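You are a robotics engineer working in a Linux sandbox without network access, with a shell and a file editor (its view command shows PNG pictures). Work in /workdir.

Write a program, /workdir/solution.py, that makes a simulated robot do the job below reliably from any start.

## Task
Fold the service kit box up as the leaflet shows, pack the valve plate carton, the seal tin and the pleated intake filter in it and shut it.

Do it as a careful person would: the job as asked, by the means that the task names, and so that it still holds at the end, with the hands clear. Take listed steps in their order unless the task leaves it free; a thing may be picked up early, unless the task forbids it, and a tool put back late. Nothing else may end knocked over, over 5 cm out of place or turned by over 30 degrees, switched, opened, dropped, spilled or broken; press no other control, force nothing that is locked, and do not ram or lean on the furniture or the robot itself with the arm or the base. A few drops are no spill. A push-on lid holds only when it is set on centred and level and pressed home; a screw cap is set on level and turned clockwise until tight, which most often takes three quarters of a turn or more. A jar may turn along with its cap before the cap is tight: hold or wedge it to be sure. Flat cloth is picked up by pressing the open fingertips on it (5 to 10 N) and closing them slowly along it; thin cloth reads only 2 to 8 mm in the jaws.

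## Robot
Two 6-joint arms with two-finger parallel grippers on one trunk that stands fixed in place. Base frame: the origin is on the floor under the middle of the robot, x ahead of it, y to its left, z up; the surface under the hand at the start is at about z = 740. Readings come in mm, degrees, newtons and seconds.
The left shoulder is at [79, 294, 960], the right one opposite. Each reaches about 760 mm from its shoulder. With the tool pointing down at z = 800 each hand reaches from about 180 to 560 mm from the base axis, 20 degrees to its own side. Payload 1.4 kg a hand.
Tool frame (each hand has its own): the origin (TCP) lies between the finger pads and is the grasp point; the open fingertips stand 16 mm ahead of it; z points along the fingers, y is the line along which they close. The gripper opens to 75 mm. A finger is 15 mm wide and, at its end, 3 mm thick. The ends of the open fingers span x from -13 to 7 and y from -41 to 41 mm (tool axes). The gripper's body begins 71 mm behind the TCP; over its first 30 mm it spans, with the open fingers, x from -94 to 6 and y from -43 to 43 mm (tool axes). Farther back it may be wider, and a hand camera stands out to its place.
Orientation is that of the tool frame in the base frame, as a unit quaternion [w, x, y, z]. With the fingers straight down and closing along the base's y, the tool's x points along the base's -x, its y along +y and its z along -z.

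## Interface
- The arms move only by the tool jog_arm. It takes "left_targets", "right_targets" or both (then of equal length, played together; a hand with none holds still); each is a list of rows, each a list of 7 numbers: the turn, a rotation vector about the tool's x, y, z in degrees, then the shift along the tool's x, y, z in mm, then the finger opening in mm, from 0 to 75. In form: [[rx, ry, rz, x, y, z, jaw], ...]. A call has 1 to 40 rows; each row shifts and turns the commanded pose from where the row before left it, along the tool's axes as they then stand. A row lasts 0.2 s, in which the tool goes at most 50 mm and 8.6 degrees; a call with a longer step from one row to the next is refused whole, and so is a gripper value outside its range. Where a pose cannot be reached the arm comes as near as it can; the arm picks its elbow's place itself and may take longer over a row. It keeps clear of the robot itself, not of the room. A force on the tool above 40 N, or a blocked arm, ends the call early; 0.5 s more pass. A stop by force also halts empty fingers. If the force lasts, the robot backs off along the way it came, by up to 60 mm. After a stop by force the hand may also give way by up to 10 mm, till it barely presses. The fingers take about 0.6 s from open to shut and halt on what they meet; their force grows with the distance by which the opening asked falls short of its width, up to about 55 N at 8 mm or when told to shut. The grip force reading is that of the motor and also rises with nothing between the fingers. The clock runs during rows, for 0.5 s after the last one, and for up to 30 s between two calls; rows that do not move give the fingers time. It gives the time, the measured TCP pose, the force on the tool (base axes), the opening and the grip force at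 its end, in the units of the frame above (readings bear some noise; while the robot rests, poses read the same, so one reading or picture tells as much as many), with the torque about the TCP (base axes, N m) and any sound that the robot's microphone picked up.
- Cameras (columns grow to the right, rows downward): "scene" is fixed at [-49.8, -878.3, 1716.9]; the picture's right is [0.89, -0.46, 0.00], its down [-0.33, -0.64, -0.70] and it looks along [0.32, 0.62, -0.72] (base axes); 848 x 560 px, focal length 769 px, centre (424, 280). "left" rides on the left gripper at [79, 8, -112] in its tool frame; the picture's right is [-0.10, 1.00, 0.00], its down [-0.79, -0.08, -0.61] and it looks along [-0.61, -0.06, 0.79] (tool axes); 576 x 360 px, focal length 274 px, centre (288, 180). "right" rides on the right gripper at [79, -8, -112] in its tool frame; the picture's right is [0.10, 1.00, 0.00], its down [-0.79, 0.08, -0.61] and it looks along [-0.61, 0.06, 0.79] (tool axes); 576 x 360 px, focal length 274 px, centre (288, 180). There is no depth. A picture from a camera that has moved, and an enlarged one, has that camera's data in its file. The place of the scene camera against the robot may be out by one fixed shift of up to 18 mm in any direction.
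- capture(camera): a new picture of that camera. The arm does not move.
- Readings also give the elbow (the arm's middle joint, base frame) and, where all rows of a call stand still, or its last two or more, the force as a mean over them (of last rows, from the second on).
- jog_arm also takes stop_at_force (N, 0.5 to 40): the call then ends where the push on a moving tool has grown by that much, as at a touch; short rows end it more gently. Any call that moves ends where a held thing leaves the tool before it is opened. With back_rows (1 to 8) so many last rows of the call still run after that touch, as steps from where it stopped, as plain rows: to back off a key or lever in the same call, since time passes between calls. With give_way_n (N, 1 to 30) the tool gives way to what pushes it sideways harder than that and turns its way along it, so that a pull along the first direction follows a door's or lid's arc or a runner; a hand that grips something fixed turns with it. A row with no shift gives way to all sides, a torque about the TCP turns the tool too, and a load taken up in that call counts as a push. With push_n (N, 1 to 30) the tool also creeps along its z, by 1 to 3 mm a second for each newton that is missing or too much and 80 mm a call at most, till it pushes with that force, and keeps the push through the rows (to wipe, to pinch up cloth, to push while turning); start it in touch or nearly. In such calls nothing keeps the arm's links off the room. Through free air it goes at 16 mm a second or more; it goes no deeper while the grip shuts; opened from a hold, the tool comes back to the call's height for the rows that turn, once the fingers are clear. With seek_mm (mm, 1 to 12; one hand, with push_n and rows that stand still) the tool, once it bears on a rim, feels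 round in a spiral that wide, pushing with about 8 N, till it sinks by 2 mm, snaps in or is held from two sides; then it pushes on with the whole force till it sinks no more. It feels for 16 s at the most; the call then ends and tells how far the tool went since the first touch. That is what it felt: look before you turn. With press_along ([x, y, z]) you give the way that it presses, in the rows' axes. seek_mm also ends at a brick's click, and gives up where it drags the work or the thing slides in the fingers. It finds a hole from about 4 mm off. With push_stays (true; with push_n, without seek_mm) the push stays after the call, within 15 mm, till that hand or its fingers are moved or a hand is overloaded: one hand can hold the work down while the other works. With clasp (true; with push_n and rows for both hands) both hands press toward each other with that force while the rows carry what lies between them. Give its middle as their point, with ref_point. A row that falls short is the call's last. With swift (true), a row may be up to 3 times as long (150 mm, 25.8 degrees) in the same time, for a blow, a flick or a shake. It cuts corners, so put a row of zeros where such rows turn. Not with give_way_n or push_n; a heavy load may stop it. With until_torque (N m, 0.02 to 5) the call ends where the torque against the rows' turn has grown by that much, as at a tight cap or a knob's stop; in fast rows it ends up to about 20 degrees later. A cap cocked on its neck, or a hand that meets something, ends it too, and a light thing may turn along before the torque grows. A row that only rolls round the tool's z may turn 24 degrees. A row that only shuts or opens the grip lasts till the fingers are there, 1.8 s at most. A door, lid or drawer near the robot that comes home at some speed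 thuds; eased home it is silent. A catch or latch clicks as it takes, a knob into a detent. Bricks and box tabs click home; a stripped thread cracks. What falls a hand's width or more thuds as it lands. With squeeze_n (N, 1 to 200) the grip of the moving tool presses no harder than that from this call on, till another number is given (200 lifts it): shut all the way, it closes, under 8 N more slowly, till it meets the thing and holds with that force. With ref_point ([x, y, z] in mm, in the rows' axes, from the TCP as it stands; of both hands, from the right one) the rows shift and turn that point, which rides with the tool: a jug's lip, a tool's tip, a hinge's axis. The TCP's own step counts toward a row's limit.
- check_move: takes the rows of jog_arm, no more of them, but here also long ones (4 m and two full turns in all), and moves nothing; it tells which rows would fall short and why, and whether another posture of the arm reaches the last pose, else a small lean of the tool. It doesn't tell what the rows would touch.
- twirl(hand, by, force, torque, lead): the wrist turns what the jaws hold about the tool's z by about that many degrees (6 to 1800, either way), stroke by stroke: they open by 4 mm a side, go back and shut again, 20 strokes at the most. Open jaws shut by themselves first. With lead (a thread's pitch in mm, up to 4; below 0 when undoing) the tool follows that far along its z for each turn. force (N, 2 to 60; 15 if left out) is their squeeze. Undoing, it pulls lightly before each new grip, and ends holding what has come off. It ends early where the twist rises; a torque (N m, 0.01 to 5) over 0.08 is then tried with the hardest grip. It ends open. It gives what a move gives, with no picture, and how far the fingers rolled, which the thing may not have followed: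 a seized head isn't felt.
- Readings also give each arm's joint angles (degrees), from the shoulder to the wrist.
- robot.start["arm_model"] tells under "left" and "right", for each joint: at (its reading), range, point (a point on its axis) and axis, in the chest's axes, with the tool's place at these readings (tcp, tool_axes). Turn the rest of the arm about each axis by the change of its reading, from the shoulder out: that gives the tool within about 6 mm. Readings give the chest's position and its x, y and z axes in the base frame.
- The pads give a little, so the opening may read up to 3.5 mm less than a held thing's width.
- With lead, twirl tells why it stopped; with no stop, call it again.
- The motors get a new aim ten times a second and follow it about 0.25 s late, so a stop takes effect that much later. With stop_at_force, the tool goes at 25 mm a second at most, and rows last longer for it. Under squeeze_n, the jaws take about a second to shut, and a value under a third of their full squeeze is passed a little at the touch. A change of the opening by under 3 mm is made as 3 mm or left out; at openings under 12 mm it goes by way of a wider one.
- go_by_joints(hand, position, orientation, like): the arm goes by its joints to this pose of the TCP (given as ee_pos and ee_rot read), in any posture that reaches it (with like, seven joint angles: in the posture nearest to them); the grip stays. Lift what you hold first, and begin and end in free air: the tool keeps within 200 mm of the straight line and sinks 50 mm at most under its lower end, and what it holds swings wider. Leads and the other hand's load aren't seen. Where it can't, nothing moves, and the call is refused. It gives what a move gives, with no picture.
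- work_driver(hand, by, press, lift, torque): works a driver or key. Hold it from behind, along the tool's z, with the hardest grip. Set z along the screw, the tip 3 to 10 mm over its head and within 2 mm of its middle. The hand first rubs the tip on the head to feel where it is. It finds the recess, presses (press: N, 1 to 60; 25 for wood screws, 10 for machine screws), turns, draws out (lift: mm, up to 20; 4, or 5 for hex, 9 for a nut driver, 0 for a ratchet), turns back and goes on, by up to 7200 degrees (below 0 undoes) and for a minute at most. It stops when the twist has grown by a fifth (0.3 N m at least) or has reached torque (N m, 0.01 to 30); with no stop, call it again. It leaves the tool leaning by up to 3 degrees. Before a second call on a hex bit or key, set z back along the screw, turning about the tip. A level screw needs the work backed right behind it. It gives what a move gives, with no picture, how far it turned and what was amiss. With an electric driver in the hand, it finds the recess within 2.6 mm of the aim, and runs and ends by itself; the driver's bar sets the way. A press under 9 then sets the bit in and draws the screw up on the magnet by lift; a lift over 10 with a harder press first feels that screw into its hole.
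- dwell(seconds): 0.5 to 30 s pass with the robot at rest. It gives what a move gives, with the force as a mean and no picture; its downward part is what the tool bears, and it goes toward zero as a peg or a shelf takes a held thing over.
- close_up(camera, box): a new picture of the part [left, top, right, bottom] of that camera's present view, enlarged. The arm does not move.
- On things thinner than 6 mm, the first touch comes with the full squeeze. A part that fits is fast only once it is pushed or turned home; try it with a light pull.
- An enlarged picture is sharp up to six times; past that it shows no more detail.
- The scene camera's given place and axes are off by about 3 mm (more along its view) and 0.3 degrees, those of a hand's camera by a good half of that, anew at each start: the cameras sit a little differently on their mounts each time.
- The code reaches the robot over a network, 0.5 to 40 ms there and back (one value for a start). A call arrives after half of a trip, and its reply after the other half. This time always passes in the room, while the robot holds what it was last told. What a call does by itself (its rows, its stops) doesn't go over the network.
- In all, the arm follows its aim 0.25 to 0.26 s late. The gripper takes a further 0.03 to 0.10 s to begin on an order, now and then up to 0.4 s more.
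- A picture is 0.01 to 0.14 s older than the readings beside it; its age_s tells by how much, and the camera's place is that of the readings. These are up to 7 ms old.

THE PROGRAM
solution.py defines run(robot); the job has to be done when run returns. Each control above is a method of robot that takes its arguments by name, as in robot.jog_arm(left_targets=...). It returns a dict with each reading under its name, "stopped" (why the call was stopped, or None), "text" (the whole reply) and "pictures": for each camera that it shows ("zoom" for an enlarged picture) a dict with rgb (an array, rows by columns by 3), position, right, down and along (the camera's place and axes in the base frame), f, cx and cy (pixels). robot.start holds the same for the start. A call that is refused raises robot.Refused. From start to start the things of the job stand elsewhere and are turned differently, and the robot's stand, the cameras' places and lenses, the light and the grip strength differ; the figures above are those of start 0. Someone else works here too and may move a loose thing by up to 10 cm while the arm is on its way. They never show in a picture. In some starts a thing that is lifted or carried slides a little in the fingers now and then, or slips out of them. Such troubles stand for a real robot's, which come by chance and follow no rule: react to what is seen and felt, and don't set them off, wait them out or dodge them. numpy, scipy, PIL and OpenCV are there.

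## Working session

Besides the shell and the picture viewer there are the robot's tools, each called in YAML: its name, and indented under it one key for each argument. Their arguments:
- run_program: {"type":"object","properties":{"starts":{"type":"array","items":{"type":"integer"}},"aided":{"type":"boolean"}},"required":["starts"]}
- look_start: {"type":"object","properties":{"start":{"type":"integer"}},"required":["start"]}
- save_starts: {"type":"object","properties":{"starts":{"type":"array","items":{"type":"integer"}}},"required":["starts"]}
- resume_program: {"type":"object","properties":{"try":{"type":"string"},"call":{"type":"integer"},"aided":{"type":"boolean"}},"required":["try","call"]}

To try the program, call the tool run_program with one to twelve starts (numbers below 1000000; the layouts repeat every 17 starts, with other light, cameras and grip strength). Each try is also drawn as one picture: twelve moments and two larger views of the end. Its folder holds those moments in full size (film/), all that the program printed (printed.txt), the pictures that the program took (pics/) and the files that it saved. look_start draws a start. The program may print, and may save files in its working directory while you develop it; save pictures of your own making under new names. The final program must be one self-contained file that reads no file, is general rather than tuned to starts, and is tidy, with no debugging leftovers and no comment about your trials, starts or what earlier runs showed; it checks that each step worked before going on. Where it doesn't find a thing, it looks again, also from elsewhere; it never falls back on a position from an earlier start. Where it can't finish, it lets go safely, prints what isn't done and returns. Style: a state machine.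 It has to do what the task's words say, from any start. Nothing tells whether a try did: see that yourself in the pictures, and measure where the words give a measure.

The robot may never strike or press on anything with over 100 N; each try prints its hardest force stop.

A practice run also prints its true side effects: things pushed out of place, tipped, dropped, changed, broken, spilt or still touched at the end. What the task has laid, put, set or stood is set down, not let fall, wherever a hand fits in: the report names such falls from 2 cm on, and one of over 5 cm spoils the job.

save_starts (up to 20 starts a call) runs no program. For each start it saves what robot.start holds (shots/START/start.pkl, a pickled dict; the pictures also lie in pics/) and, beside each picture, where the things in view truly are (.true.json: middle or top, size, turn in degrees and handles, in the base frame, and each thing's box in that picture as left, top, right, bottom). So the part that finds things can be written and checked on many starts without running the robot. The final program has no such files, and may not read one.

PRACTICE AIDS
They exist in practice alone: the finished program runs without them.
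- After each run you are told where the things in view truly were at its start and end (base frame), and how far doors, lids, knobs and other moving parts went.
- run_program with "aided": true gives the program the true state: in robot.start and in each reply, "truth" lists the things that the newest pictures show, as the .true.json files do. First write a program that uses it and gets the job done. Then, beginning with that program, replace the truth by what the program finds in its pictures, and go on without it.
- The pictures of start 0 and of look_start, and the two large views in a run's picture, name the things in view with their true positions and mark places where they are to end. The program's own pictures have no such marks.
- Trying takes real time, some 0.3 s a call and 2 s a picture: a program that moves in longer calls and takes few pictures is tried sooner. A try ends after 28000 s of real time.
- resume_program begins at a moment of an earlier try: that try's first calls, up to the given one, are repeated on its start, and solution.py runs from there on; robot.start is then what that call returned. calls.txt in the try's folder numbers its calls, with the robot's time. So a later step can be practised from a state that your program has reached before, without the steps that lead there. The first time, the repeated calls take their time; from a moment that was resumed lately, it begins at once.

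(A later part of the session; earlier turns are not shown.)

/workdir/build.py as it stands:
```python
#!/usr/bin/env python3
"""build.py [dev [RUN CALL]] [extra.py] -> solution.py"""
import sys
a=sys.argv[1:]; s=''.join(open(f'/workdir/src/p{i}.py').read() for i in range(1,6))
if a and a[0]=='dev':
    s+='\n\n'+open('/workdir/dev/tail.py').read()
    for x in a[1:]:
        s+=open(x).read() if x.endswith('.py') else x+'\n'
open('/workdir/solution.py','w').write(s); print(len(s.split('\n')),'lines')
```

run_program:
  starts: [6,7,5,10,11,13]
  aided: true

```text
start 6: the program crashed; ended at 0 s after 0 calls; force stops 0; side effects: none; picture: runs/075_start6/film.png
truly, at the start (base frame, mm): service kit box middle [384.0, -87.0, 741.0], turned 168.0 degrees; valve plate carton middle [414.0, -471.0, 749.0], turned 103.0 degrees; service kit box inside top [383.0, -89.0, 743.0], turned 168.0 degrees; seal tin middle [338.0, 272.0, 750.0], turned 96.0 degrees; pleated intake filter middle [457.0, 211.0, 751.0], turned 125.0 degrees; service kit box lid middle [345.0, -270.0, 741.0], turned to 0.0 degrees (shut 90.0, open 0.0); service kit box back wall middle [364.0, -181.0, 741.0], turned to -0.0 degrees (shut 90.0, open 0.0); service kit box right front ear middle [295.0, 31.0, 741.0], turned to -0.0 degrees (shut 90.0, open 0.0); service kit box right lid wing middle [247.0, -252.0, 741.0], turned to 0.0 degrees (shut 90.0, open 0.0); service kit box right back ear middle [256.0, -158.0, 741.0], turned to 0.0 degrees (shut 90.0, open 0.0); service kit box inner wall middle [414.0, 60.0, 741.0], turned to 0.0 degrees (shut 90.0, open 0.0); service kit box wall top middle [409.0, 33.0, 741.0], turned to -0.0 degrees (shut 90.0, open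 0.0); service kit box lid flap middle [328.0, -354.0, 741.0], turned to 0.0 degrees (shut 90.0, open 0.0); service kit box left lid wing middle [443.0, -293.0, 741.0], turned to 0.0 degrees (shut 90.0, open 0.0); service kit box front wall middle [403.0, 7.0, 741.0], turned to -0.0 degrees (shut 90.0, open 0.0); service kit box left back ear middle [472.0, -203.0, 741.0], turned to 0.0 degrees (shut 90.0, open 0.0)
truly, at the end (base frame, mm): service kit box middle [384.0, -87.0, 741.0], turned 168.0 degrees; valve plate carton middle [414.0, -471.0, 749.0], turned 103.0 degrees; service kit box inside top [383.0, -89.0, 743.0], turned 168.0 degrees; seal tin middle [338.0, 272.0, 750.0], turned 96.0 degrees; pleated intake filter middle [457.0, 211.0, 751.0], turned 125.0 degrees; service kit box lid middle [345.0, -270.0, 741.0], turned to 0.0 degrees (shut 90.0, open 0.0); service kit box back wall middle [364.0, -181.0, 741.0], turned to -0.0 degrees (shut 90.0, open 0.0); service kit box right front ear middle [295.0, 31.0, 741.0], turned to -0.0 degrees (shut 90.0, open 0.0); service kit box right lid wing middle [247.0, -252.0, 741.0], turned to 0.0 degrees (shut 90.0, open 0.0); service kit box right back ear middle [256.0, -158.0, 741.0], turned to 0.0 degrees (shut 90.0, open 0.0); service kit box inner wall middle [414.0, 60.0, 741.0], turned to 0.0 degrees (shut 90.0, open 0.0); service kit box wall top middle [409.0, 33.0, 741.0], turned to -0.0 degrees (shut 90.0, open 0.0); service kit box lid flap middle [328.0, -354.0, 741.0], turned to 0.0 degrees (shut 90.0, open 0.0); service kit box left lid wing middle [443.0, -293.0, 741.0], turned to 0.0 degrees (shut 90.0, open 0.0); service kit box front wall middle [403.0, 7.0, 741.0], turned to -0.0 degrees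 (shut 90.0, open 0.0); service kit box left back ear middle [472.0, -203.0, 741.0], turned to 0.0 degrees (shut 90.0, open 0.0)
truly, parts that move: service kit box lid turns from 90 (shut) to 0 (open) degrees: 0 at the start, 0 to 0 on the way, 0 at the end; service kit box back wall turns from 90 (shut) to 0 (open) degrees: -0 at the start, -0 to -0 on the way, -0 at the end; service kit box right front ear turns from 90 (shut) to 0 (open) degrees: -0 at the start, -0 to -0 on the way, -0 at the end; service kit box right lid wing turns from 90 (shut) to 0 (open) degrees: 0 at the start, 0 to 0 on the way, 0 at the end; service kit box right back ear turns from 90 (shut) to 0 (open) degrees: 0 at the start, 0 to 0 on the way, 0 at the end; service kit box inner wall turns from 90 (shut) to 0 (open) degrees: 0 at the start, 0 to 0 on the way, 0 at the end; service kit box wall top turns from 90 (shut) to 0 (open) degrees: -0 at the start, -0 to -0 on the way, -0 at the end; service kit box lid flap turns from 90 (shut) to 0 (open) degrees: 0 at the start, 0 to 0 on the way, 0 at the end
Traceback (most recent call last):
  File "solution.py", line 1712, in run
    if hasattr(robot.r,'bind'): robot.r.bind(job)
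                                ~~~~~~~~~~~~^^^^^
TypeError: Robot.__getattr__.<locals>.call() takes 0 positional arguments but 1 was given

start 7: the program crashed; ended at 0 s after 0 calls; force stops 0; side effects: none; picture: runs/075_start7/film.png
truly, at the start (base frame, mm): service kit box middle [354.0, -6.0, 741.0], turned 158.0 degrees; valve plate carton middle [268.0, -383.0, 749.0], turned -140.0 degrees; service kit box inside top [354.0, -8.0, 743.0], turned 158.0 degrees; seal tin middle [272.0, 253.0, 750.0], turned 45.0 degrees; pleated intake filter middle [493.0, 283.0, 751.0], turned -54.0 degrees; service kit box right front ear middle [289.0, 126.0, 741.0], turned to -0.0 degrees (shut 90.0, open 0.0); service kit box right back ear middle [216.0, -52.0, 741.0], turned to 0.0 degrees (shut 90.0, open 0.0); service kit box back wall middle [318.0, -94.0, 741.0], turned to -0.0 degrees (shut 90.0, open 0.0); service kit box right lid wing middle [189.0, -143.0, 741.0], turned to 0.0 degrees (shut 90.0, open 0.0); service kit box front wall middle [391.0, 82.0, 741.0], turned to -0.0 degrees (shut 90.0, open 0.0); service kit box wall top middle [401.0, 108.0, 741.0], turned to -0.0 degrees (shut 90.0, open 0.0); service kit box right side middle [252.0, 36.0, 741.0], turned to 0.0 degrees (shut 90.0, open 0.0); service kit box lid middle [283.0, -178.0, 741.0], turned to -0.0 degrees (shut 90.0, open 0.0); service kit box inner wall middle [412.0, 133.0, 741.0], turned to 0.0 degrees (shut 90.0, open 0.0); service kit box left back ear middle [420.0, -136.0, 741.0], turned to 0.0 degrees (shut 90.0, open 0.0); service kit box lid flap middle [250.0, -258.0, 741.0], turned to 0.0 degrees (shut 90.0, open 0.0)
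truly, at the end (base frame, mm): service kit box middle [354.0, -6.0, 741.0], turned 158.0 degrees; valve plate carton middle [268.0, -383.0, 749.0], turned -140.0 degrees; service kit box inside top [354.0, -8.0, 743.0], turned 158.0 degrees; seal tin middle [272.0, 253.0, 750.0], turned 45.0 degrees; pleated intake filter middle [493.0, 283.0, 751.0], turned -54.0 degrees; service kit box right front ear middle [289.0, 126.0, 741.0], turned to -0.0 degrees (shut 90.0, open 0.0); service kit box right back ear middle [216.0, -52.0, 741.0], turned to 0.0 degrees (shut 90.0, open 0.0); service kit box back wall middle [318.0, -94.0, 741.0], turned to -0.0 degrees (shut 90.0, open 0.0); service kit box right lid wing middle [189.0, -143.0, 741.0], turned to 0.0 degrees (shut 90.0, open 0.0); service kit box front wall middle [391.0, 82.0, 741.0], turned to -0.0 degrees (shut 90.0, open 0.0); service kit box wall top middle [401.0, 108.0, 741.0], turned to -0.0 degrees (shut 90.0, open 0.0); service kit box right side middle [252.0, 36.0, 741.0], turned to 0.0 degrees (shut 90.0, open 0.0); service kit box lid middle [283.0, -178.0, 741.0], turned to -0.0 degrees (shut 90.0, open 0.0); service kit box inner wall middle [412.0, 133.0, 741.0], turned to 0.0 degrees (shut 90.0, open 0.0); service kit box left back ear middle [420.0, -136.0, 741.0], turned to 0.0 degrees (shut 90.0, open 0.0); service kit box lid flap middle [250.0, -258.0, 741.0], turned to 0.0 degrees (shut 90.0, open 0.0)
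truly, parts that move: service kit box right front ear turns from 90 (shut) to 0 (open) degrees: -0 at the start, -0 to -0 on the way, -0 at the end; service kit box right back ear turns from 90 (shut) to 0 (open) degrees: 0 at the start, 0 to 0 on the way, 0 at the end; service kit box back wall turns from 90 (shut) to 0 (open) degrees: -0 at the start, -0 to -0 on the way, -0 at the end; service kit box right lid wing turns from 90 (shut) to 0 (open) degrees: 0 at the start, 0 to 0 on the way, 0 at the end; service kit box front wall turns from 90 (shut) to 0 (open) degrees: -0 at the start, -0 to -0 on the way, -0 at the end; service kit box wall top turns from 90 (shut) to 0 (open) degrees: -0 at the start, -0 to -0 on the way, -0 at the end; service kit box right side turns from 90 (shut) to 0 (open) degrees: 0 at the start, 0 to 0 on the way, 0 at the end; service kit box lid turns from 90 (shut) to 0 (open) degrees: -0 at the start, -0 to -0 on the way, -0 at the end
Traceback (most recent call last):
  File "solution.py", line 1712, in run
    if hasattr(robot.r,'bind'): robot.r.bind(job)
                                ~~~~~~~~~~~~^^^^^
TypeError: Robot.__getattr__.<locals>.call() takes 0 positional arguments but 1 was given

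start 5: the program crashed; ended at 0 s after 0 calls; force stops 0; side effects: none; picture: runs/075_start5/film.png
truly, at the start (base frame, mm): service kit box middle [403.0, 43.0, 741.0], turned 177.0 degrees; valve plate carton middle [317.0, -491.0, 749.0], turned -99.0 degrees; service kit box inside top [403.0, 41.0, 743.0], turned 177.0 degrees; seal tin middle [386.0, 296.0, 750.0], turned 155.0 degrees; pleated intake filter middle [474.0, 399.0, 751.0], turned 150.0 degrees; service kit box right back ear middle [288.0, -46.0, 741.0], turned to 0.0 degrees (shut 90.0, open 0.0); service kit box right lid wing middle [293.0, -140.0, 741.0], turned to 0.0 degrees (shut 90.0, open 0.0); service kit box back wall middle [398.0, -53.0, 741.0], turned to -0.0 degrees (shut 90.0, open 0.0); service kit box lid middle [393.0, -143.0, 741.0], turned to -0.0 degrees (shut 90.0, open 0.0); service kit box right front ear middle [298.0, 147.0, 741.0], turned to -0.0 degrees (shut 90.0, open 0.0); service kit box inner wall middle [411.0, 193.0, 741.0], turned to 0.0 degrees (shut 90.0, open 0.0); service kit box wall top middle [410.0, 166.0, 741.0], turned to -0.0 degrees (shut 90.0, open 0.0); service kit box right side middle [293.0, 49.0, 741.0], turned to 0.0 degrees (shut 90.0, open 0.0); service kit box front wall middle [408.0, 139.0, 741.0], turned to -0.0 degrees (shut 90.0, open 0.0); service kit box lid flap middle [388.0, -229.0, 741.0], turned to 0.0 degrees (shut 90.0, open 0.0); service kit box left lid wing middle [493.0, -151.0, 741.0], turned to 0.0 degrees (shut 90.0, open 0.0)
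truly, at the end (base frame, mm): service kit box middle [403.0, 43.0, 741.0], turned 177.0 degrees; valve plate carton middle [317.0, -491.0, 749.0], turned -99.0 degrees; service kit box inside top [403.0, 41.0, 743.0], turned 177.0 degrees; seal tin middle [386.0, 296.0, 750.0], turned 155.0 degrees; pleated intake filter middle [474.0, 399.0, 751.0], turned 150.0 degrees; service kit box right back ear middle [288.0, -46.0, 741.0], turned to 0.0 degrees (shut 90.0, open 0.0); service kit box right lid wing middle [293.0, -140.0, 741.0], turned to 0.0 degrees (shut 90.0, open 0.0); service kit box back wall middle [398.0, -53.0, 741.0], turned to -0.0 degrees (shut 90.0, open 0.0); service kit box lid middle [393.0, -143.0, 741.0], turned to -0.0 degrees (shut 90.0, open 0.0); service kit box right front ear middle [298.0, 147.0, 741.0], turned to -0.0 degrees (shut 90.0, open 0.0); service kit box inner wall middle [411.0, 193.0, 741.0], turned to 0.0 degrees (shut 90.0, open 0.0); service kit box wall top middle [410.0, 166.0, 741.0], turned to -0.0 degrees (shut 90.0, open 0.0); service kit box right side middle [293.0, 49.0, 741.0], turned to 0.0 degrees (shut 90.0, open 0.0); service kit box front wall middle [408.0, 139.0, 741.0], turned to -0.0 degrees (shut 90.0, open 0.0); service kit box lid flap middle [388.0, -229.0, 741.0], turned to 0.0 degrees (shut 90.0, open 0.0); service kit box left lid wing middle [493.0, -151.0, 741.0], turned to 0.0 degrees (shut 90.0, open 0.0)
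truly, parts that move: service kit box right back ear turns from 90 (shut) to 0 (open) degrees: 0 at the start, 0 to 0 on the way, 0 at the end; service kit box right lid wing turns from 90 (shut) to 0 (open) degrees: 0 at the start, 0 to 0 on the way, 0 at the end; service kit box back wall turns from 90 (shut) to 0 (open) degrees: -0 at the start, -0 to -0 on the way, -0 at the end; service kit box lid turns from 90 (shut) to 0 (open) degrees: -0 at the start, -0 to -0 on the way, -0 at the end; service kit box right front ear turns from 90 (shut) to 0 (open) degrees: -0 at the start, -0 to -0 on the way, -0 at the end; service kit box inner wall turns from 90 (shut) to 0 (open) degrees: 0 at the start, 0 to 0 on the way, 0 at the end; service kit box wall top turns from 90 (shut) to 0 (open) degrees: -0 at the start, -0 to -0 on the way, -0 at the end; service kit box right side turns from 90 (shut) to 0 (open) degrees: 0 at the start, 0 to 0 on the way, 0 at the end
Traceback (most recent call last):
  File "solution.py", line 1712, in run
    if hasattr(robot.r,'bind'): robot.r.bind(job)
                                ~~~~~~~~~~~~^^^^^
TypeError: Robot.__getattr__.<locals>.call() takes 0 positional arguments but 1 was given

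start 10: the program crashed; ended at 0 s after 0 calls; force stops 0; side effects: none; picture: runs/075_start10/film.png
truly, at the start (base frame, mm): service kit box middle [280.0, -128.0, 741.0], turned -179.0 degrees; valve plate carton middle [223.0, -487.0, 749.0], turned 178.0 degrees; service kit box inside top [281.0, -129.0, 743.0], turned -179.0 degrees; seal tin middle [355.0, 180.0, 750.0], turned 101.0 degrees; pleated intake filter middle [445.0, 178.0, 751.0], turned -106.0 degrees; service kit box inner wall middle [279.0, 23.0, 741.0], turned to 0.0 degrees (shut 90.0, open 0.0); service kit box lid middle [283.0, -314.0, 741.0], turned to -0.0 degrees (shut 90.0, open 0.0); service kit box wall top middle [279.0, -4.0, 741.0], turned to -0.0 degrees (shut 90.0, open 0.0); service kit box back wall middle [282.0, -223.0, 741.0], turned to -0.0 degrees (shut 90.0, open 0.0); service kit box front wall middle [279.0, -32.0, 741.0], turned to -0.0 degrees (shut 90.0, open 0.0); service kit box left lid wing middle [383.0, -315.0, 741.0], turned to 0.0 degrees (shut 90.0, open 0.0); service kit box right lid wing middle [183.0, -318.0, 741.0], turned to 0.0 degrees (shut 90.0, open 0.0); service kit box left back ear middle [392.0, -221.0, 741.0], turned to 0.0 degrees (shut 90.0, open 0.0); service kit box lid flap middle [284.0, -400.0, 741.0], turned to 0.0 degrees (shut 90.0, open 0.0); service kit box left front ear middle [390.0, -29.0, 741.0], turned to -0.0 degrees (shut 90.0, open 0.0); service kit box left side middle [391.0, -126.0, 741.0], turned to 0.0 degrees (shut 90.0, open 0.0)
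truly, at the end (base frame, mm): service kit box middle [280.0, -128.0, 741.0], turned -179.0 degrees; valve plate carton middle [223.0, -487.0, 749.0], turned 178.0 degrees; service kit box inside top [281.0, -129.0, 743.0], turned -179.0 degrees; seal tin middle [355.0, 180.0, 750.0], turned 101.0 degrees; pleated intake filter middle [445.0, 178.0, 751.0], turned -106.0 degrees; service kit box inner wall middle [279.0, 23.0, 741.0], turned to 0.0 degrees (shut 90.0, open 0.0); service kit box lid middle [283.0, -314.0, 741.0], turned to -0.0 degrees (shut 90.0, open 0.0); service kit box wall top middle [279.0, -4.0, 741.0], turned to -0.0 degrees (shut 90.0, open 0.0); service kit box back wall middle [282.0, -223.0, 741.0], turned to -0.0 degrees (shut 90.0, open 0.0); service kit box front wall middle [279.0, -32.0, 741.0], turned to -0.0 degrees (shut 90.0, open 0.0); service kit box left lid wing middle [383.0, -315.0, 741.0], turned to 0.0 degrees (shut 90.0, open 0.0); service kit box right lid wing middle [183.0, -318.0, 741.0], turned to 0.0 degrees (shut 90.0, open 0.0); service kit box left back ear middle [392.0, -221.0, 741.0], turned to 0.0 degrees (shut 90.0, open 0.0); service kit box lid flap middle [284.0, -400.0, 741.0], turned to 0.0 degrees (shut 90.0, open 0.0); service kit box left front ear middle [390.0, -29.0, 741.0], turned to -0.0 degrees (shut 90.0, open 0.0); service kit box left side middle [391.0, -126.0, 741.0], turned to 0.0 degrees (shut 90.0, open 0.0)
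truly, parts that move: service kit box inner wall turns from 90 (shut) to 0 (open) degrees: 0 at the start, 0 to 0 on the way, 0 at the end; service kit box lid turns from 90 (shut) to 0 (open) degrees: -0 at the start, -0 to -0 on the way, -0 at the end; service kit box wall top turns from 90 (shut) to 0 (open) degrees: -0 at the start, -0 to -0 on the way, -0 at the end; service kit box back wall turns from 90 (shut) to 0 (open) degrees: -0 at the start, -0 to -0 on the way, -0 at the end; service kit box front wall turns from 90 (shut) to 0 (open) degrees: -0 at the start, -0 to -0 on the way, -0 at the end; service kit box left lid wing turns from 90 (shut) to 0 (open) degrees: 0 at the start, 0 to 0 on the way, 0 at the end; service kit box right lid wing turns from 90 (shut) to 0 (open) degrees: 0 at the start, 0 to 0 on the way, 0 at the end; service kit box left back ear turns from 90 (shut) to 0 (open) degrees: 0 at the start, 0 to 0 on the way, 0 at the end
Traceback (most recent call last):
  File "solution.py", line 1712, in run
    if hasattr(robot.r,'bind'): robot.r.bind(job)
                                ~~~~~~~~~~~~^^^^^
TypeError: Robot.__getattr__.<locals>.call() takes 0 positional arguments but 1 was given

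start 11: the program crashed; ended at 0 s after 0 calls; force stops 0; side effects: none; picture: runs/075_start11/film.png
truly, at the start (base frame, mm): service kit box middle [397.0, -147.0, 741.0], turned -31.0 degrees; valve plate carton middle [313.0, -492.0, 749.0], turned -112.0 degrees; service kit box inside top [398.0, -145.0, 743.0], turned -31.0 degrees; seal tin middle [488.0, 253.0, 750.0], turned -161.0 degrees; pleated intake filter middle [261.0, 148.0, 751.0], turned -36.0 degrees; service kit box front wall middle [348.0, -229.0, 741.0], turned to -0.0 degrees (shut 90.0, open 0.0); service kit box wall top middle [334.0, -253.0, 741.0], turned to -0.0 degrees (shut 90.0, open 0.0); service kit box inner wall middle [321.0, -276.0, 741.0], turned to 0.0 degrees (shut 90.0, open 0.0); service kit box left lid wing middle [408.0, 67.0, 741.0], turned to 0.0 degrees (shut 90.0, open 0.0); service kit box left back ear middle [351.0, -8.0, 741.0], turned to 0.0 degrees (shut 90.0, open 0.0); service kit box right front ear middle [442.0, -287.0, 741.0], turned to -0.0 degrees (shut 90.0, open 0.0); service kit box left front ear middle [253.0, -174.0, 741.0], turned to -0.0 degrees (shut 90.0, open 0.0); service kit box right side middle [492.0, -203.0, 741.0], turned to 0.0 degrees (shut 90.0, open 0.0); service kit box left side middle [302.0, -90.0, 741.0], turned to 0.0 degrees (shut 90.0, open 0.0); service kit box lid middle [493.0, 13.0, 741.0], turned to 0.0 degrees (shut 90.0, open 0.0); service kit box back wall middle [446.0, -64.0, 741.0], turned to -0.0 degrees (shut 90.0, open 0.0)
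truly, at the end (base frame, mm): service kit box middle [397.0, -147.0, 741.0], turned -31.0 degrees; valve plate carton middle [313.0, -492.0, 749.0], turned -112.0 degrees; service kit box inside top [398.0, -145.0, 743.0], turned -31.0 degrees; seal tin middle [488.0, 253.0, 750.0], turned -161.0 degrees; pleated intake filter middle [261.0, 148.0, 751.0], turned -36.0 degrees; service kit box front wall middle [348.0, -229.0, 741.0], turned to -0.0 degrees (shut 90.0, open 0.0); service kit box wall top middle [334.0, -253.0, 741.0], turned to -0.0 degrees (shut 90.0, open 0.0); service kit box inner wall middle [321.0, -276.0, 741.0], turned to 0.0 degrees (shut 90.0, open 0.0); service kit box left lid wing middle [408.0, 67.0, 741.0], turned to 0.0 degrees (shut 90.0, open 0.0); service kit box left back ear middle [351.0, -8.0, 741.0], turned to 0.0 degrees (shut 90.0, open 0.0); service kit box right front ear middle [442.0, -287.0, 741.0], turned to -0.0 degrees (shut 90.0, open 0.0); service kit box left front ear middle [253.0, -174.0, 741.0], turned to -0.0 degrees (shut 90.0, open 0.0); service kit box right side middle [492.0, -203.0, 741.0], turned to 0.0 degrees (shut 90.0, open 0.0); service kit box left side middle [302.0, -90.0, 741.0], turned to 0.0 degrees (shut 90.0, open 0.0); service kit box lid middle [493.0, 13.0, 741.0], turned to 0.0 degrees (shut 90.0, open 0.0); service kit box back wall middle [446.0, -64.0, 741.0], turned to -0.0 degrees (shut 90.0, open 0.0)
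truly, parts that move: service kit box front wall turns from 90 (shut) to 0 (open) degrees: -0 at the start, -0 to -0 on the way, -0 at the end; service kit box wall top turns from 90 (shut) to 0 (open) degrees: -0 at the start, -0 to -0 on the way, -0 at the end; service kit box inner wall turns from 90 (shut) to 0 (open) degrees: 0 at the start, 0 to 0 on the way, 0 at the end; service kit box left lid wing turns from 90 (shut) to 0 (open) degrees: 0 at the start, 0 to 0 on the way, 0 at the end; service kit box left back ear turns from 90 (shut) to 0 (open) degrees: 0 at the start, 0 to 0 on the way, 0 at the end; service kit box right front ear turns from 90 (shut) to 0 (open) degrees: -0 at the start, -0 to -0 on the way, -0 at the end; service kit box left front ear turns from 90 (shut) to 0 (open) degrees: -0 at the start, -0 to -0 on the way, -0 at the end; service kit box right side turns from 90 (shut) to 0 (open) degrees: 0 at the start, 0 to 0 on the way, 0 at the end
Traceback (most recent call last):
  File "solution.py", line 1712, in run
    if hasattr(robot.r,'bind'): robot.r.bind(job)
                                ~~~~~~~~~~~~^^^^^
TypeError: Robot.__getattr__.<locals>.call() takes 0 positional arguments but 1 was given

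start 13: the program crashed; ended at 0 s after 0 calls; force stops 0; side effects: none; picture: runs/075_start13/film.png
truly, at the start (base frame, mm): service kit box middle [315.0, -67.0, 741.0], turned -6.0 degrees; valve plate carton middle [510.0, -363.0, 749.0], turned -6.0 degrees; service kit box inside top [315.0, -66.0, 743.0], turned -6.0 degrees; seal tin middle [539.0, 183.0, 750.0], turned -40.0 degrees; pleated intake filter middle [357.0, 286.0, 751.0], turned 142.0 degrees; service kit box lid middle [336.0, 118.0, 741.0], turned to 0.0 degrees (shut 90.0, open 0.0); service kit box front wall middle [305.0, -163.0, 741.0], turned to -0.0 degrees (shut 90.0, open 0.0); service kit box right front ear middle [414.0, -176.0, 741.0], turned to -0.0 degrees (shut 90.0, open 0.0); service kit box wall top middle [302.0, -190.0, 741.0], turned to -0.0 degrees (shut 90.0, open 0.0); service kit box back wall middle [326.0, 28.0, 741.0], turned to -0.0 degrees (shut 90.0, open 0.0); service kit box inner wall middle [299.0, -217.0, 741.0], turned to 0.0 degrees (shut 90.0, open 0.0); service kit box left lid wing middle [236.0, 132.0, 741.0], turned to 0.0 degrees (shut 90.0, open 0.0); service kit box right side middle [425.0, -79.0, 741.0], turned to 0.0 degrees (shut 90.0, open 0.0); service kit box lid flap middle [345.0, 203.0, 741.0], turned to 0.0 degrees (shut 90.0, open 0.0); service kit box right lid wing middle [435.0, 110.0, 741.0], turned to 0.0 degrees (shut 90.0, open 0.0); service kit box left back ear middle [216.0, 39.0, 741.0], turned to 0.0 degrees (shut 90.0, open 0.0)
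truly, at the end (base frame, mm): service kit box middle [315.0, -67.0, 741.0], turned -6.0 degrees; valve plate carton middle [510.0, -363.0, 749.0], turned -6.0 degrees; service kit box inside top [315.0, -66.0, 743.0], turned -6.0 degrees; seal tin middle [539.0, 183.0, 750.0], turned -40.0 degrees; pleated intake filter middle [357.0, 286.0, 751.0], turned 142.0 degrees; service kit box lid middle [336.0, 118.0, 741.0], turned to 0.0 degrees (shut 90.0, open 0.0); service kit box front wall middle [305.0, -163.0, 741.0], turned to -0.0 degrees (shut 90.0, open 0.0); service kit box right front ear middle [414.0, -176.0, 741.0], turned to -0.0 degrees (shut 90.0, open 0.0); service kit box wall top middle [302.0, -190.0, 741.0], turned to -0.0 degrees (shut 90.0, open 0.0); service kit box back wall middle [326.0, 28.0, 741.0], turned to -0.0 degrees (shut 90.0, open 0.0); service kit box inner wall middle [299.0, -217.0, 741.0], turned to 0.0 degrees (shut 90.0, open 0.0); service kit box left lid wing middle [236.0, 132.0, 741.0], turned to 0.0 degrees (shut 90.0, open 0.0); service kit box right side middle [425.0, -79.0, 741.0], turned to 0.0 degrees (shut 90.0, open 0.0); service kit box lid flap middle [345.0, 203.0, 741.0], turned to 0.0 degrees (shut 90.0, open 0.0); service kit box right lid wing middle [435.0, 110.0, 741.0], turned to 0.0 degrees (shut 90.0, open 0.0); service kit box left back ear middle [216.0, 39.0, 741.0], turned to 0.0 degrees (shut 90.0, open 0.0)
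truly, parts that move: service kit box lid turns from 90 (shut) to 0 (open) degrees: 0 at the start, 0 to 0 on the way, 0 at the end; service kit box front wall turns from 90 (shut) to 0 (open) degrees: -0 at the start, -0 to -0 on the way, -0 at the end; service kit box right front ear turns from 90 (shut) to 0 (open) degrees: -0 at the start, -0 to -0 on the way, -0 at the end; service kit box wall top turns from 90 (shut) to 0 (open) degrees: -0 at the start, -0 to -0 on the way, -0 at the end; service kit box back wall turns from 90 (shut) to 0 (open) degrees: -0 at the start, -0 to -0 on the way, -0 at the end; service kit box inner wall turns from 90 (shut) to 0 (open) degrees: 0 at the start, 0 to 0 on the way, 0 at the end; service kit box left lid wing turns from 90 (shut) to 0 (open) degrees: 0 at the start, 0 to 0 on the way, 0 at the end; service kit box right side turns from 90 (shut) to 0 (open) degrees: 0 at the start, 0 to 0 on the way, 0 at the end
Traceback (most recent call last):
  File "solution.py", line 1712, in run
    if hasattr(robot.r,'bind'): robot.r.bind(job)
                                ~~~~~~~~~~~~^^^^^
TypeError: Robot.__getattr__.<locals>.call() takes 0 positional arguments but 1 was given
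```

```bash
cd /workdir; sed -i "s/if hasattr(robot.r,'bind')/if hasattr(type(robot.r),'bind')/" dev/tail.py; python build.py dev; python dev/dry.py 6 | tail -3
```

```text
1719 lines
== 6 end: calls 423 clock 626.2000000000056 states 27
   ['move_aside filter', 'pry side- right', 'drag side- right', 'pry side+ right']
   roll: guard 163 ; seat: guard 159 ; fold wing+ right: r plate 8 ; shut: r J4 1
```

run_program:
  starts: [6,7,5,11]
  aided: true

```text
start 6: the program ran to its end; ended at 307 s after 232 calls; force stops 0; side effects: none; picture: runs/076_start6/film.png
truly, at the start (base frame, mm): service kit box middle [384.0, -87.0, 741.0], turned 168.0 degrees; valve plate carton middle [414.0, -471.0, 749.0], turned 103.0 degrees; service kit box inside top [383.0, -89.0, 743.0], turned 168.0 degrees; seal tin middle [338.0, 272.0, 750.0], turned 96.0 degrees; pleated intake filter middle [457.0, 211.0, 751.0], turned 125.0 degrees; service kit box lid middle [345.0, -270.0, 741.0], turned to 0.0 degrees (shut 90.0, open 0.0); service kit box back wall middle [364.0, -181.0, 741.0], turned to -0.0 degrees (shut 90.0, open 0.0); service kit box right front ear middle [295.0, 31.0, 741.0], turned to -0.0 degrees (shut 90.0, open 0.0); service kit box right lid wing middle [247.0, -252.0, 741.0], turned to 0.0 degrees (shut 90.0, open 0.0); service kit box right back ear middle [256.0, -158.0, 741.0], turned to 0.0 degrees (shut 90.0, open 0.0); service kit box inner wall middle [414.0, 60.0, 741.0], turned to 0.0 degrees (shut 90.0, open 0.0); service kit box wall top middle [409.0, 33.0, 741.0], turned to -0.0 degrees (shut 90.0, open 0.0); service kit box lid flap middle [328.0, -354.0, 741.0], turned to 0.0 degrees (shut 90.0, open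 0.0); service kit box left lid wing middle [443.0, -293.0, 741.0], turned to 0.0 degrees (shut 90.0, open 0.0); service kit box front wall middle [403.0, 7.0, 741.0], turned to -0.0 degrees (shut 90.0, open 0.0); service kit box left back ear middle [472.0, -203.0, 741.0], turned to 0.0 degrees (shut 90.0, open 0.0)
truly, at the end (base frame, mm): service kit box middle [371.0, -91.0, 741.0], turned 163.0 degrees; valve plate carton middle [414.0, -471.0, 749.0], turned 103.0 degrees; service kit box inside top [371.0, -93.0, 743.0], turned 163.0 degrees; seal tin middle [338.0, 272.0, 750.0], turned 96.0 degrees; pleated intake filter middle [457.0, 211.0, 751.0], turned 125.0 degrees; service kit box lid flap middle [292.0, -352.0, 742.0], turned to -0.0 degrees (shut 90.0, open 0.0); service kit box lid middle [317.0, -269.0, 742.0], turned to -0.0 degrees (shut 90.0, open 0.0); service kit box left lid wing middle [412.0, -301.0, 742.0], turned to 0.0 degrees (shut 90.0, open 0.0); service kit box right lid wing middle [221.0, -243.0, 742.0], turned to 0.0 degrees (shut 90.0, open 0.0); service kit box back wall middle [344.0, -183.0, 742.0], turned to 0.0 degrees (shut 90.0, open 0.0); service kit box left back ear middle [436.0, -210.0, 763.0], turned to 0.1 degrees (shut 90.0, open 0.0); service kit box right back ear middle [238.0, -150.0, 742.0], turned to 0.2 degrees (shut 90.0, open 0.0); service kit box left side middle [464.0, -119.0, 763.0], turned to 65.4 degrees (shut 90.0, open 0.0); service kit box right side middle [266.0, -59.0, 742.0], turned to 0.1 degrees (shut 90.0, open 0.0); service kit box right front ear middle [294.0, 34.0, 742.0], turned to 0.0 degrees (shut 90.0, open 0.0); service kit box inner wall middle [415.0, 52.0, 742.0], turned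 to -0.0 degrees (shut 90.0, open 0.0)
truly, parts that move: service kit box lid turns from 90 (shut) to 0 (open) degrees: 0 at the start, -0.2 to 0 on the way, -0 at the end; service kit box back wall turns from 90 (shut) to 0 (open) degrees: -0 at the start, -0 to 0.2 on the way, 0 at the end; service kit box right front ear turns from 90 (shut) to 0 (open) degrees: -0 at the start, -0 to -0 on the way, 0 at the end; service kit box right lid wing turns from 90 (shut) to 0 (open) degrees: 0 at the start, 0 to 0 on the way, 0 at the end; service kit box right back ear turns from 90 (shut) to 0 (open) degrees: 0 at the start, 0 to 0.3 on the way, 0.2 at the end; service kit box inner wall turns from 90 (shut) to 0 (open) degrees: 0 at the start, 0 to 0 on the way, -0 at the end; service kit box wall top turns from 90 (shut) to 0 (open) degrees: -0 at the start, -0 to -0 on the way, -0 at the end; service kit box lid flap turns from 90 (shut) to 0 (open) degrees: 0 at the start, 0 to 0 on the way, -0 at the end
Not done: no success with fold side- right - the box is not shut; not packed: carton, tin, filter
end: calls 232 clock 307.2 states 10

start 7: the program ran to its end; ended at 142 s after 128 calls; force stops 0; side effects: none; picture: runs/076_start7/film.png
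truly, at the start (base frame, mm): service kit box middle [354.0, -6.0, 741.0], turned 158.0 degrees; valve plate carton middle [268.0, -383.0, 749.0], turned -140.0 degrees; service kit box inside top [354.0, -8.0, 743.0], turned 158.0 degrees; seal tin middle [272.0, 253.0, 750.0], turned 45.0 degrees; pleated intake filter middle [493.0, 283.0, 751.0], turned -54.0 degrees; service kit box right front ear middle [289.0, 126.0, 741.0], turned to -0.0 degrees (shut 90.0, open 0.0); service kit box right back ear middle [216.0, -52.0, 741.0], turned to 0.0 degrees (shut 90.0, open 0.0); service kit box back wall middle [318.0, -94.0, 741.0], turned to -0.0 degrees (shut 90.0, open 0.0); service kit box right lid wing middle [189.0, -143.0, 741.0], turned to 0.0 degrees (shut 90.0, open 0.0); service kit box front wall middle [391.0, 82.0, 741.0], turned to -0.0 degrees (shut 90.0, open 0.0); service kit box wall top middle [401.0, 108.0, 741.0], turned to -0.0 degrees (shut 90.0, open 0.0); service kit box right side middle [252.0, 36.0, 741.0], turned to 0.0 degrees (shut 90.0, open 0.0); service kit box lid middle [283.0, -178.0, 741.0], turned to -0.0 degrees (shut 90.0, open 0.0); service kit box inner wall middle [412.0, 133.0, 741.0], turned to 0.0 degrees (shut 90.0, open 0.0); service kit box left back ear middle [420.0, -136.0, 741.0], turned to 0.0 degrees (shut 90.0, open 0.0); service kit box lid flap middle [250.0, -258.0, 741.0], turned to 0.0 degrees (shut 90.0, open 0.0)
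truly, at the end (base frame, mm): service kit box middle [354.0, -6.0, 741.0], turned 158.0 degrees; valve plate carton middle [268.0, -383.0, 749.0], turned -140.0 degrees; service kit box inside top [354.0, -8.0, 743.0], turned 158.0 degrees; pleated intake filter middle [493.0, 283.0, 751.0], turned -54.0 degrees; service kit box lid flap middle [250.0, -258.0, 741.0], turned to 0.0 degrees (shut 90.0, open 0.0); service kit box left lid wing middle [374.0, -219.0, 741.0], turned to 0.0 degrees (shut 90.0, open 0.0); service kit box lid middle [283.0, -178.0, 741.0], turned to -0.0 degrees (shut 90.0, open 0.0); service kit box right lid wing middle [189.0, -143.0, 741.0], turned to 0.0 degrees (shut 90.0, open 0.0); service kit box left back ear middle [420.0, -136.0, 741.0], turned to 0.0 degrees (shut 90.0, open 0.0); service kit box inner wall middle [412.0, 133.0, 741.0], turned to 0.0 degrees (shut 90.0, open 0.0); service kit box back wall middle [318.0, -94.0, 741.0], turned to -0.0 degrees (shut 90.0, open 0.0); service kit box wall top middle [401.0, 108.0, 741.0], turned to -0.0 degrees (shut 90.0, open 0.0); service kit box front wall middle [391.0, 82.0, 741.0], turned to -0.0 degrees (shut 90.0, open 0.0); service kit box right back ear middle [216.0, -52.0, 741.0], turned to 0.0 degrees (shut 90.0, open 0.0); service kit box left side middle [456.0, -48.0, 741.0], turned to 0.0 degrees (shut 90.0, open 0.0); service kit box left front ear middle [494.0, 42.0, 741.0], turned to -0.0 degrees (shut 90.0, open 0.0)
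truly, parts that move: service kit box right front ear turns from 90 (shut) to 0 (open) degrees: -0 at the start, -0 to -0 on the way, -0 at the end; service kit box right back ear turns from 90 (shut) to 0 (open) degrees: 0 at the start, 0 to 0 on the way, 0 at the end; service kit box back wall turns from 90 (shut) to 0 (open) degrees: -0 at the start, -0 to -0 on the way, -0 at the end; service kit box right lid wing turns from 90 (shut) to 0 (open) degrees: 0 at the start, 0 to 0 on the way, 0 at the end; service kit box front wall turns from 90 (shut) to 0 (open) degrees: -0 at the start, -0 to -0 on the way, -0 at the end; service kit box wall top turns from 90 (shut) to 0 (open) degrees: -0 at the start, -0 to -0 on the way, -0 at the end; service kit box right side turns from 90 (shut) to 0 (open) degrees: 0 at the start, 0 to 0 on the way, 0 at the end; service kit box lid turns from 90 (shut) to 0 (open) degrees: -0 at the start, -0 to -0 on the way, -0 at the end
survey failed: the left hand cannot reach [ 273.  410. 1006.]
survey failed: the left hand cannot reach [ 273.  410. 1006.]
survey failed: the left hand cannot reach [ 273.  410. 1006.]
survey failed: the left hand cannot reach [ 273.  410. 1006.]
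survey failed: the left hand cannot reach [ 273.  410. 1006.]
survey failed: the left hand cannot reach [ 273.  410. 1006.]
survey failed: the left hand cannot reach [ 273.  410. 1006.]
Not done: no success with survey - the box is not shut; not packed: carton, tin, filter
end: calls 128 clock 142.0 states 8

start 5: the program ran to its end; ended at 586 s after 386 calls; force stops 0; side effects: none; picture: runs/076_start5/film.png
truly, at the start (base frame, mm): service kit box middle [403.0, 43.0, 741.0], turned 177.0 degrees; valve plate carton middle [317.0, -491.0, 749.0], turned -99.0 degrees; service kit box inside top [403.0, 41.0, 743.0], turned 177.0 degrees; seal tin middle [386.0, 296.0, 750.0], turned 155.0 degrees; pleated intake filter middle [474.0, 399.0, 751.0], turned 150.0 degrees; service kit box right back ear middle [288.0, -46.0, 741.0], turned to 0.0 degrees (shut 90.0, open 0.0); service kit box right lid wing middle [293.0, -140.0, 741.0], turned to 0.0 degrees (shut 90.0, open 0.0); service kit box back wall middle [398.0, -53.0, 741.0], turned to -0.0 degrees (shut 90.0, open 0.0); service kit box lid middle [393.0, -143.0, 741.0], turned to -0.0 degrees (shut 90.0, open 0.0); service kit box right front ear middle [298.0, 147.0, 741.0], turned to -0.0 degrees (shut 90.0, open 0.0); service kit box inner wall middle [411.0, 193.0, 741.0], turned to 0.0 degrees (shut 90.0, open 0.0); service kit box wall top middle [410.0, 166.0, 741.0], turned to -0.0 degrees (shut 90.0, open 0.0); service kit box right side middle [293.0, 49.0, 741.0], turned to 0.0 degrees (shut 90.0, open 0.0); service kit box front wall middle [408.0, 139.0, 741.0], turned to -0.0 degrees (shut 90.0, open 0.0); service kit box lid flap middle [388.0, -229.0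, 741.0], turned to 0.0 degrees (shut 90.0, open 0.0); service kit box left lid wing middle [493.0, -151.0, 741.0], turned to 0.0 degrees (shut 90.0, open 0.0)
truly, at the end (base frame, mm): service kit box middle [381.0, -15.0, 742.0], turned 179.0 degrees; valve plate carton middle [317.0, -491.0, 749.0], turned -99.0 degrees; service kit box inside top [381.0, -17.0, 744.0], turned 179.0 degrees; seal tin middle [386.0, 296.0, 750.0], turned 155.0 degrees; pleated intake filter middle [474.0, 399.0, 751.0], turned 150.0 degrees; service kit box lid flap middle [377.0, -287.0, 742.0], turned to 0.0 degrees (shut 90.0, open 0.0); service kit box right lid wing middle [278.0, -203.0, 742.0], turned to 0.2 degrees (shut 90.0, open 0.0); service kit box lid middle [378.0, -201.0, 742.0], turned to 0.1 degrees (shut 90.0, open 0.0); service kit box left lid wing middle [479.0, -205.0, 742.0], turned to 0.1 degrees (shut 90.0, open 0.0); service kit box right back ear middle [313.0, -83.0, 772.0], turned to 90.0 degrees (shut 90.0, open 0.0); service kit box back wall middle [379.0, -111.0, 742.0], turned to 0.3 degrees (shut 90.0, open 0.0); service kit box inner wall middle [382.0, 135.0, 743.0], turned to -0.0 degrees (shut 90.0, open 0.0); service kit box right front ear middle [289.0, 83.0, 766.0], turned to -0.0 degrees (shut 90.0, open 0.0); service kit box left back ear middle [452.0, -84.0, 775.0], turned to 89.6 degrees (shut 90.0, open 0.0); service kit box wall top middle [382.0, 108.0, 743.0], turned to -0.0 degrees (shut 90.0, open 0.0); service kit box front wall middle [382.0, 81.0, 743.0], turned to 0.1 degrees (shut 90.0, open 0.0)
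truly, parts that move: service kit box right back ear turns from 90 (shut) to 0 (open) degrees: 0 at the start, 0 to 155 on the way, 90 at the end; service kit box right lid wing turns from 90 (shut) to 0 (open) degrees: 0 at the start, 0 to 0.2 on the way, 0.2 at the end; service kit box back wall turns from 90 (shut) to 0 (open) degrees: -0 at the start, -0.3 to 0.4 on the way, 0.3 at the end; service kit box lid turns from 90 (shut) to 0 (open) degrees: -0 at the start, -0.2 to 0.2 on the way, 0.1 at the end; service kit box right front ear turns from 90 (shut) to 0 (open) degrees: -0 at the start, -0 to -0 on the way, -0 at the end; service kit box inner wall turns from 90 (shut) to 0 (open) degrees: 0 at the start, 0 to 0 on the way, -0 at the end; service kit box wall top turns from 90 (shut) to 0 (open) degrees: -0 at the start, -0 to -0 on the way, -0 at the end; service kit box right side turns from 90 (shut) to 0 (open) degrees: 0 at the start, 0 to 133 on the way, 75.7 at the end
fold side- right failed: the box is not to be seen
fold side- right failed: the box is not to be seen
fold side- right failed: the box is not to be seen
Not done: no success with fold side- right - the box is not shut; not packed: carton, tin, filter
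end: calls 386 clock 586.3 states 17

start 11: the program ran to its end; ended at 802 s after 501 calls; force stops 0; side effects: none; picture: runs/076_start11/film.png
truly, at the start (base frame, mm): service kit box middle [397.0, -147.0, 741.0], turned -31.0 degrees; valve plate carton middle [313.0, -492.0, 749.0], turned -112.0 degrees; service kit box inside top [398.0, -145.0, 743.0], turned -31.0 degrees; seal tin middle [488.0, 253.0, 750.0], turned -161.0 degrees; pleated intake filter middle [261.0, 148.0, 751.0], turned -36.0 degrees; service kit box front wall middle [348.0, -229.0, 741.0], turned to -0.0 degrees (shut 90.0, open 0.0); service kit box wall top middle [334.0, -253.0, 741.0], turned to -0.0 degrees (shut 90.0, open 0.0); service kit box inner wall middle [321.0, -276.0, 741.0], turned to 0.0 degrees (shut 90.0, open 0.0); service kit box left lid wing middle [408.0, 67.0, 741.0], turned to 0.0 degrees (shut 90.0, open 0.0); service kit box left back ear middle [351.0, -8.0, 741.0], turned to 0.0 degrees (shut 90.0, open 0.0); service kit box right front ear middle [442.0, -287.0, 741.0], turned to -0.0 degrees (shut 90.0, open 0.0); service kit box left front ear middle [253.0, -174.0, 741.0], turned to -0.0 degrees (shut 90.0, open 0.0); service kit box right side middle [492.0, -203.0, 741.0], turned to 0.0 degrees (shut 90.0, open 0.0); service kit box left side middle [302.0, -90.0, 741.0], turned to 0.0 degrees (shut 90.0, open 0.0); service kit box lid middle [493.0, 13.0, 741.0], turned to 0.0 degrees (shut 90.0, open 0.0); service kit box back wall middle [446.0, -64.0, 741.0], turned to -0.0 degrees (shut 90.0, open 0.0)
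truly, at the end (base frame, mm): service kit box middle [382.0, 28.0, 741.0], turned 3.0 degrees; valve plate carton middle [313.0, -492.0, 749.0], turned -112.0 degrees; service kit box inside top [382.0, 30.0, 743.0], turned 3.0 degrees; seal tin middle [556.0, 285.0, 750.0], turned -120.0 degrees; pleated intake filter middle [440.0, 381.0, 751.0], turned 44.0 degrees; service kit box lid flap middle [368.0, 263.0, 846.0], turned to 50.9 degrees (shut 90.0, open 0.0); service kit box left lid wing middle [294.0, 191.0, 813.0], turned to 100.5 degrees (shut 90.0, open 0.0); service kit box lid middle [372.0, 201.0, 795.0], turned to -0.5 degrees (shut 90.0, open 0.0); service kit box right lid wing middle [451.0, 200.0, 813.0], turned to 99.7 degrees (shut 90.0, open 0.0); service kit box back wall middle [377.0, 121.0, 753.0], turned to 28.4 degrees (shut 90.0, open 0.0); service kit box left back ear middle [318.0, 94.0, 766.0], turned to 88.8 degrees (shut 90.0, open 0.0); service kit box right back ear middle [438.0, 101.0, 766.0], turned to 88.4 degrees (shut 90.0, open 0.0); service kit box wall top middle [386.0, -40.0, 790.0], turned to 86.0 degrees (shut 90.0, open 0.0); service kit box front wall middle [386.0, -43.0, 766.0], turned to 89.4 degrees (shut 90.0, open 0.0); service kit box left side middle [295.0, 23.0, 766.0], turned to 89.1 degrees (shut 90.0, open 0.0); service kit box inner wall middle [386.0, -36.0, 766.0], turned to 93.1 degrees (shut 90.0, open 0.0)
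truly, parts that move: service kit box front wall turns from 90 (shut) to 0 (open) degrees: -0 at the start, -0 to 91.1 on the way, 89.4 at the end; service kit box wall top turns from 90 (shut) to 0 (open) degrees: -0 at the start, -0 to 111.2 on the way, 86 at the end; service kit box inner wall turns from 90 (shut) to 0 (open) degrees: 0 at the start, 0 to 109.5 on the way, 93.1 at the end; service kit box left lid wing turns from 90 (shut) to 0 (open) degrees: 0 at the start, 0 to 172 on the way, 100.5 at the end; service kit box left back ear turns from 90 (shut) to 0 (open) degrees: 0 at the start, -1.7 to 154.9 on the way, 88.8 at the end; service kit box right front ear turns from 90 (shut) to 0 (open) degrees: -0 at the start, -22 to 137.3 on the way, 89.6 at the end; service kit box left front ear turns from 90 (shut) to 0 (open) degrees: -0 at the start, -1.7 to 137.6 on the way, 89.6 at the end; service kit box right side turns from 90 (shut) to 0 (open) degrees: 0 at the start, 0 to 127.1 on the way, 89.1 at the end
pack carton failed: the carton is not where it was
pack carton failed: the carton is not where it was
pack carton failed: the carton is not where it was
pack carton failed: the carton is not where it was
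pack carton failed: the carton is not where it was
pack carton failed: the carton is not where it was
pack carton failed: the carton is not where it was
Not done: no success with pack carton - the box is not shut; not packed: carton, tin, filter
end: calls 501 clock 802.2 states 32
```

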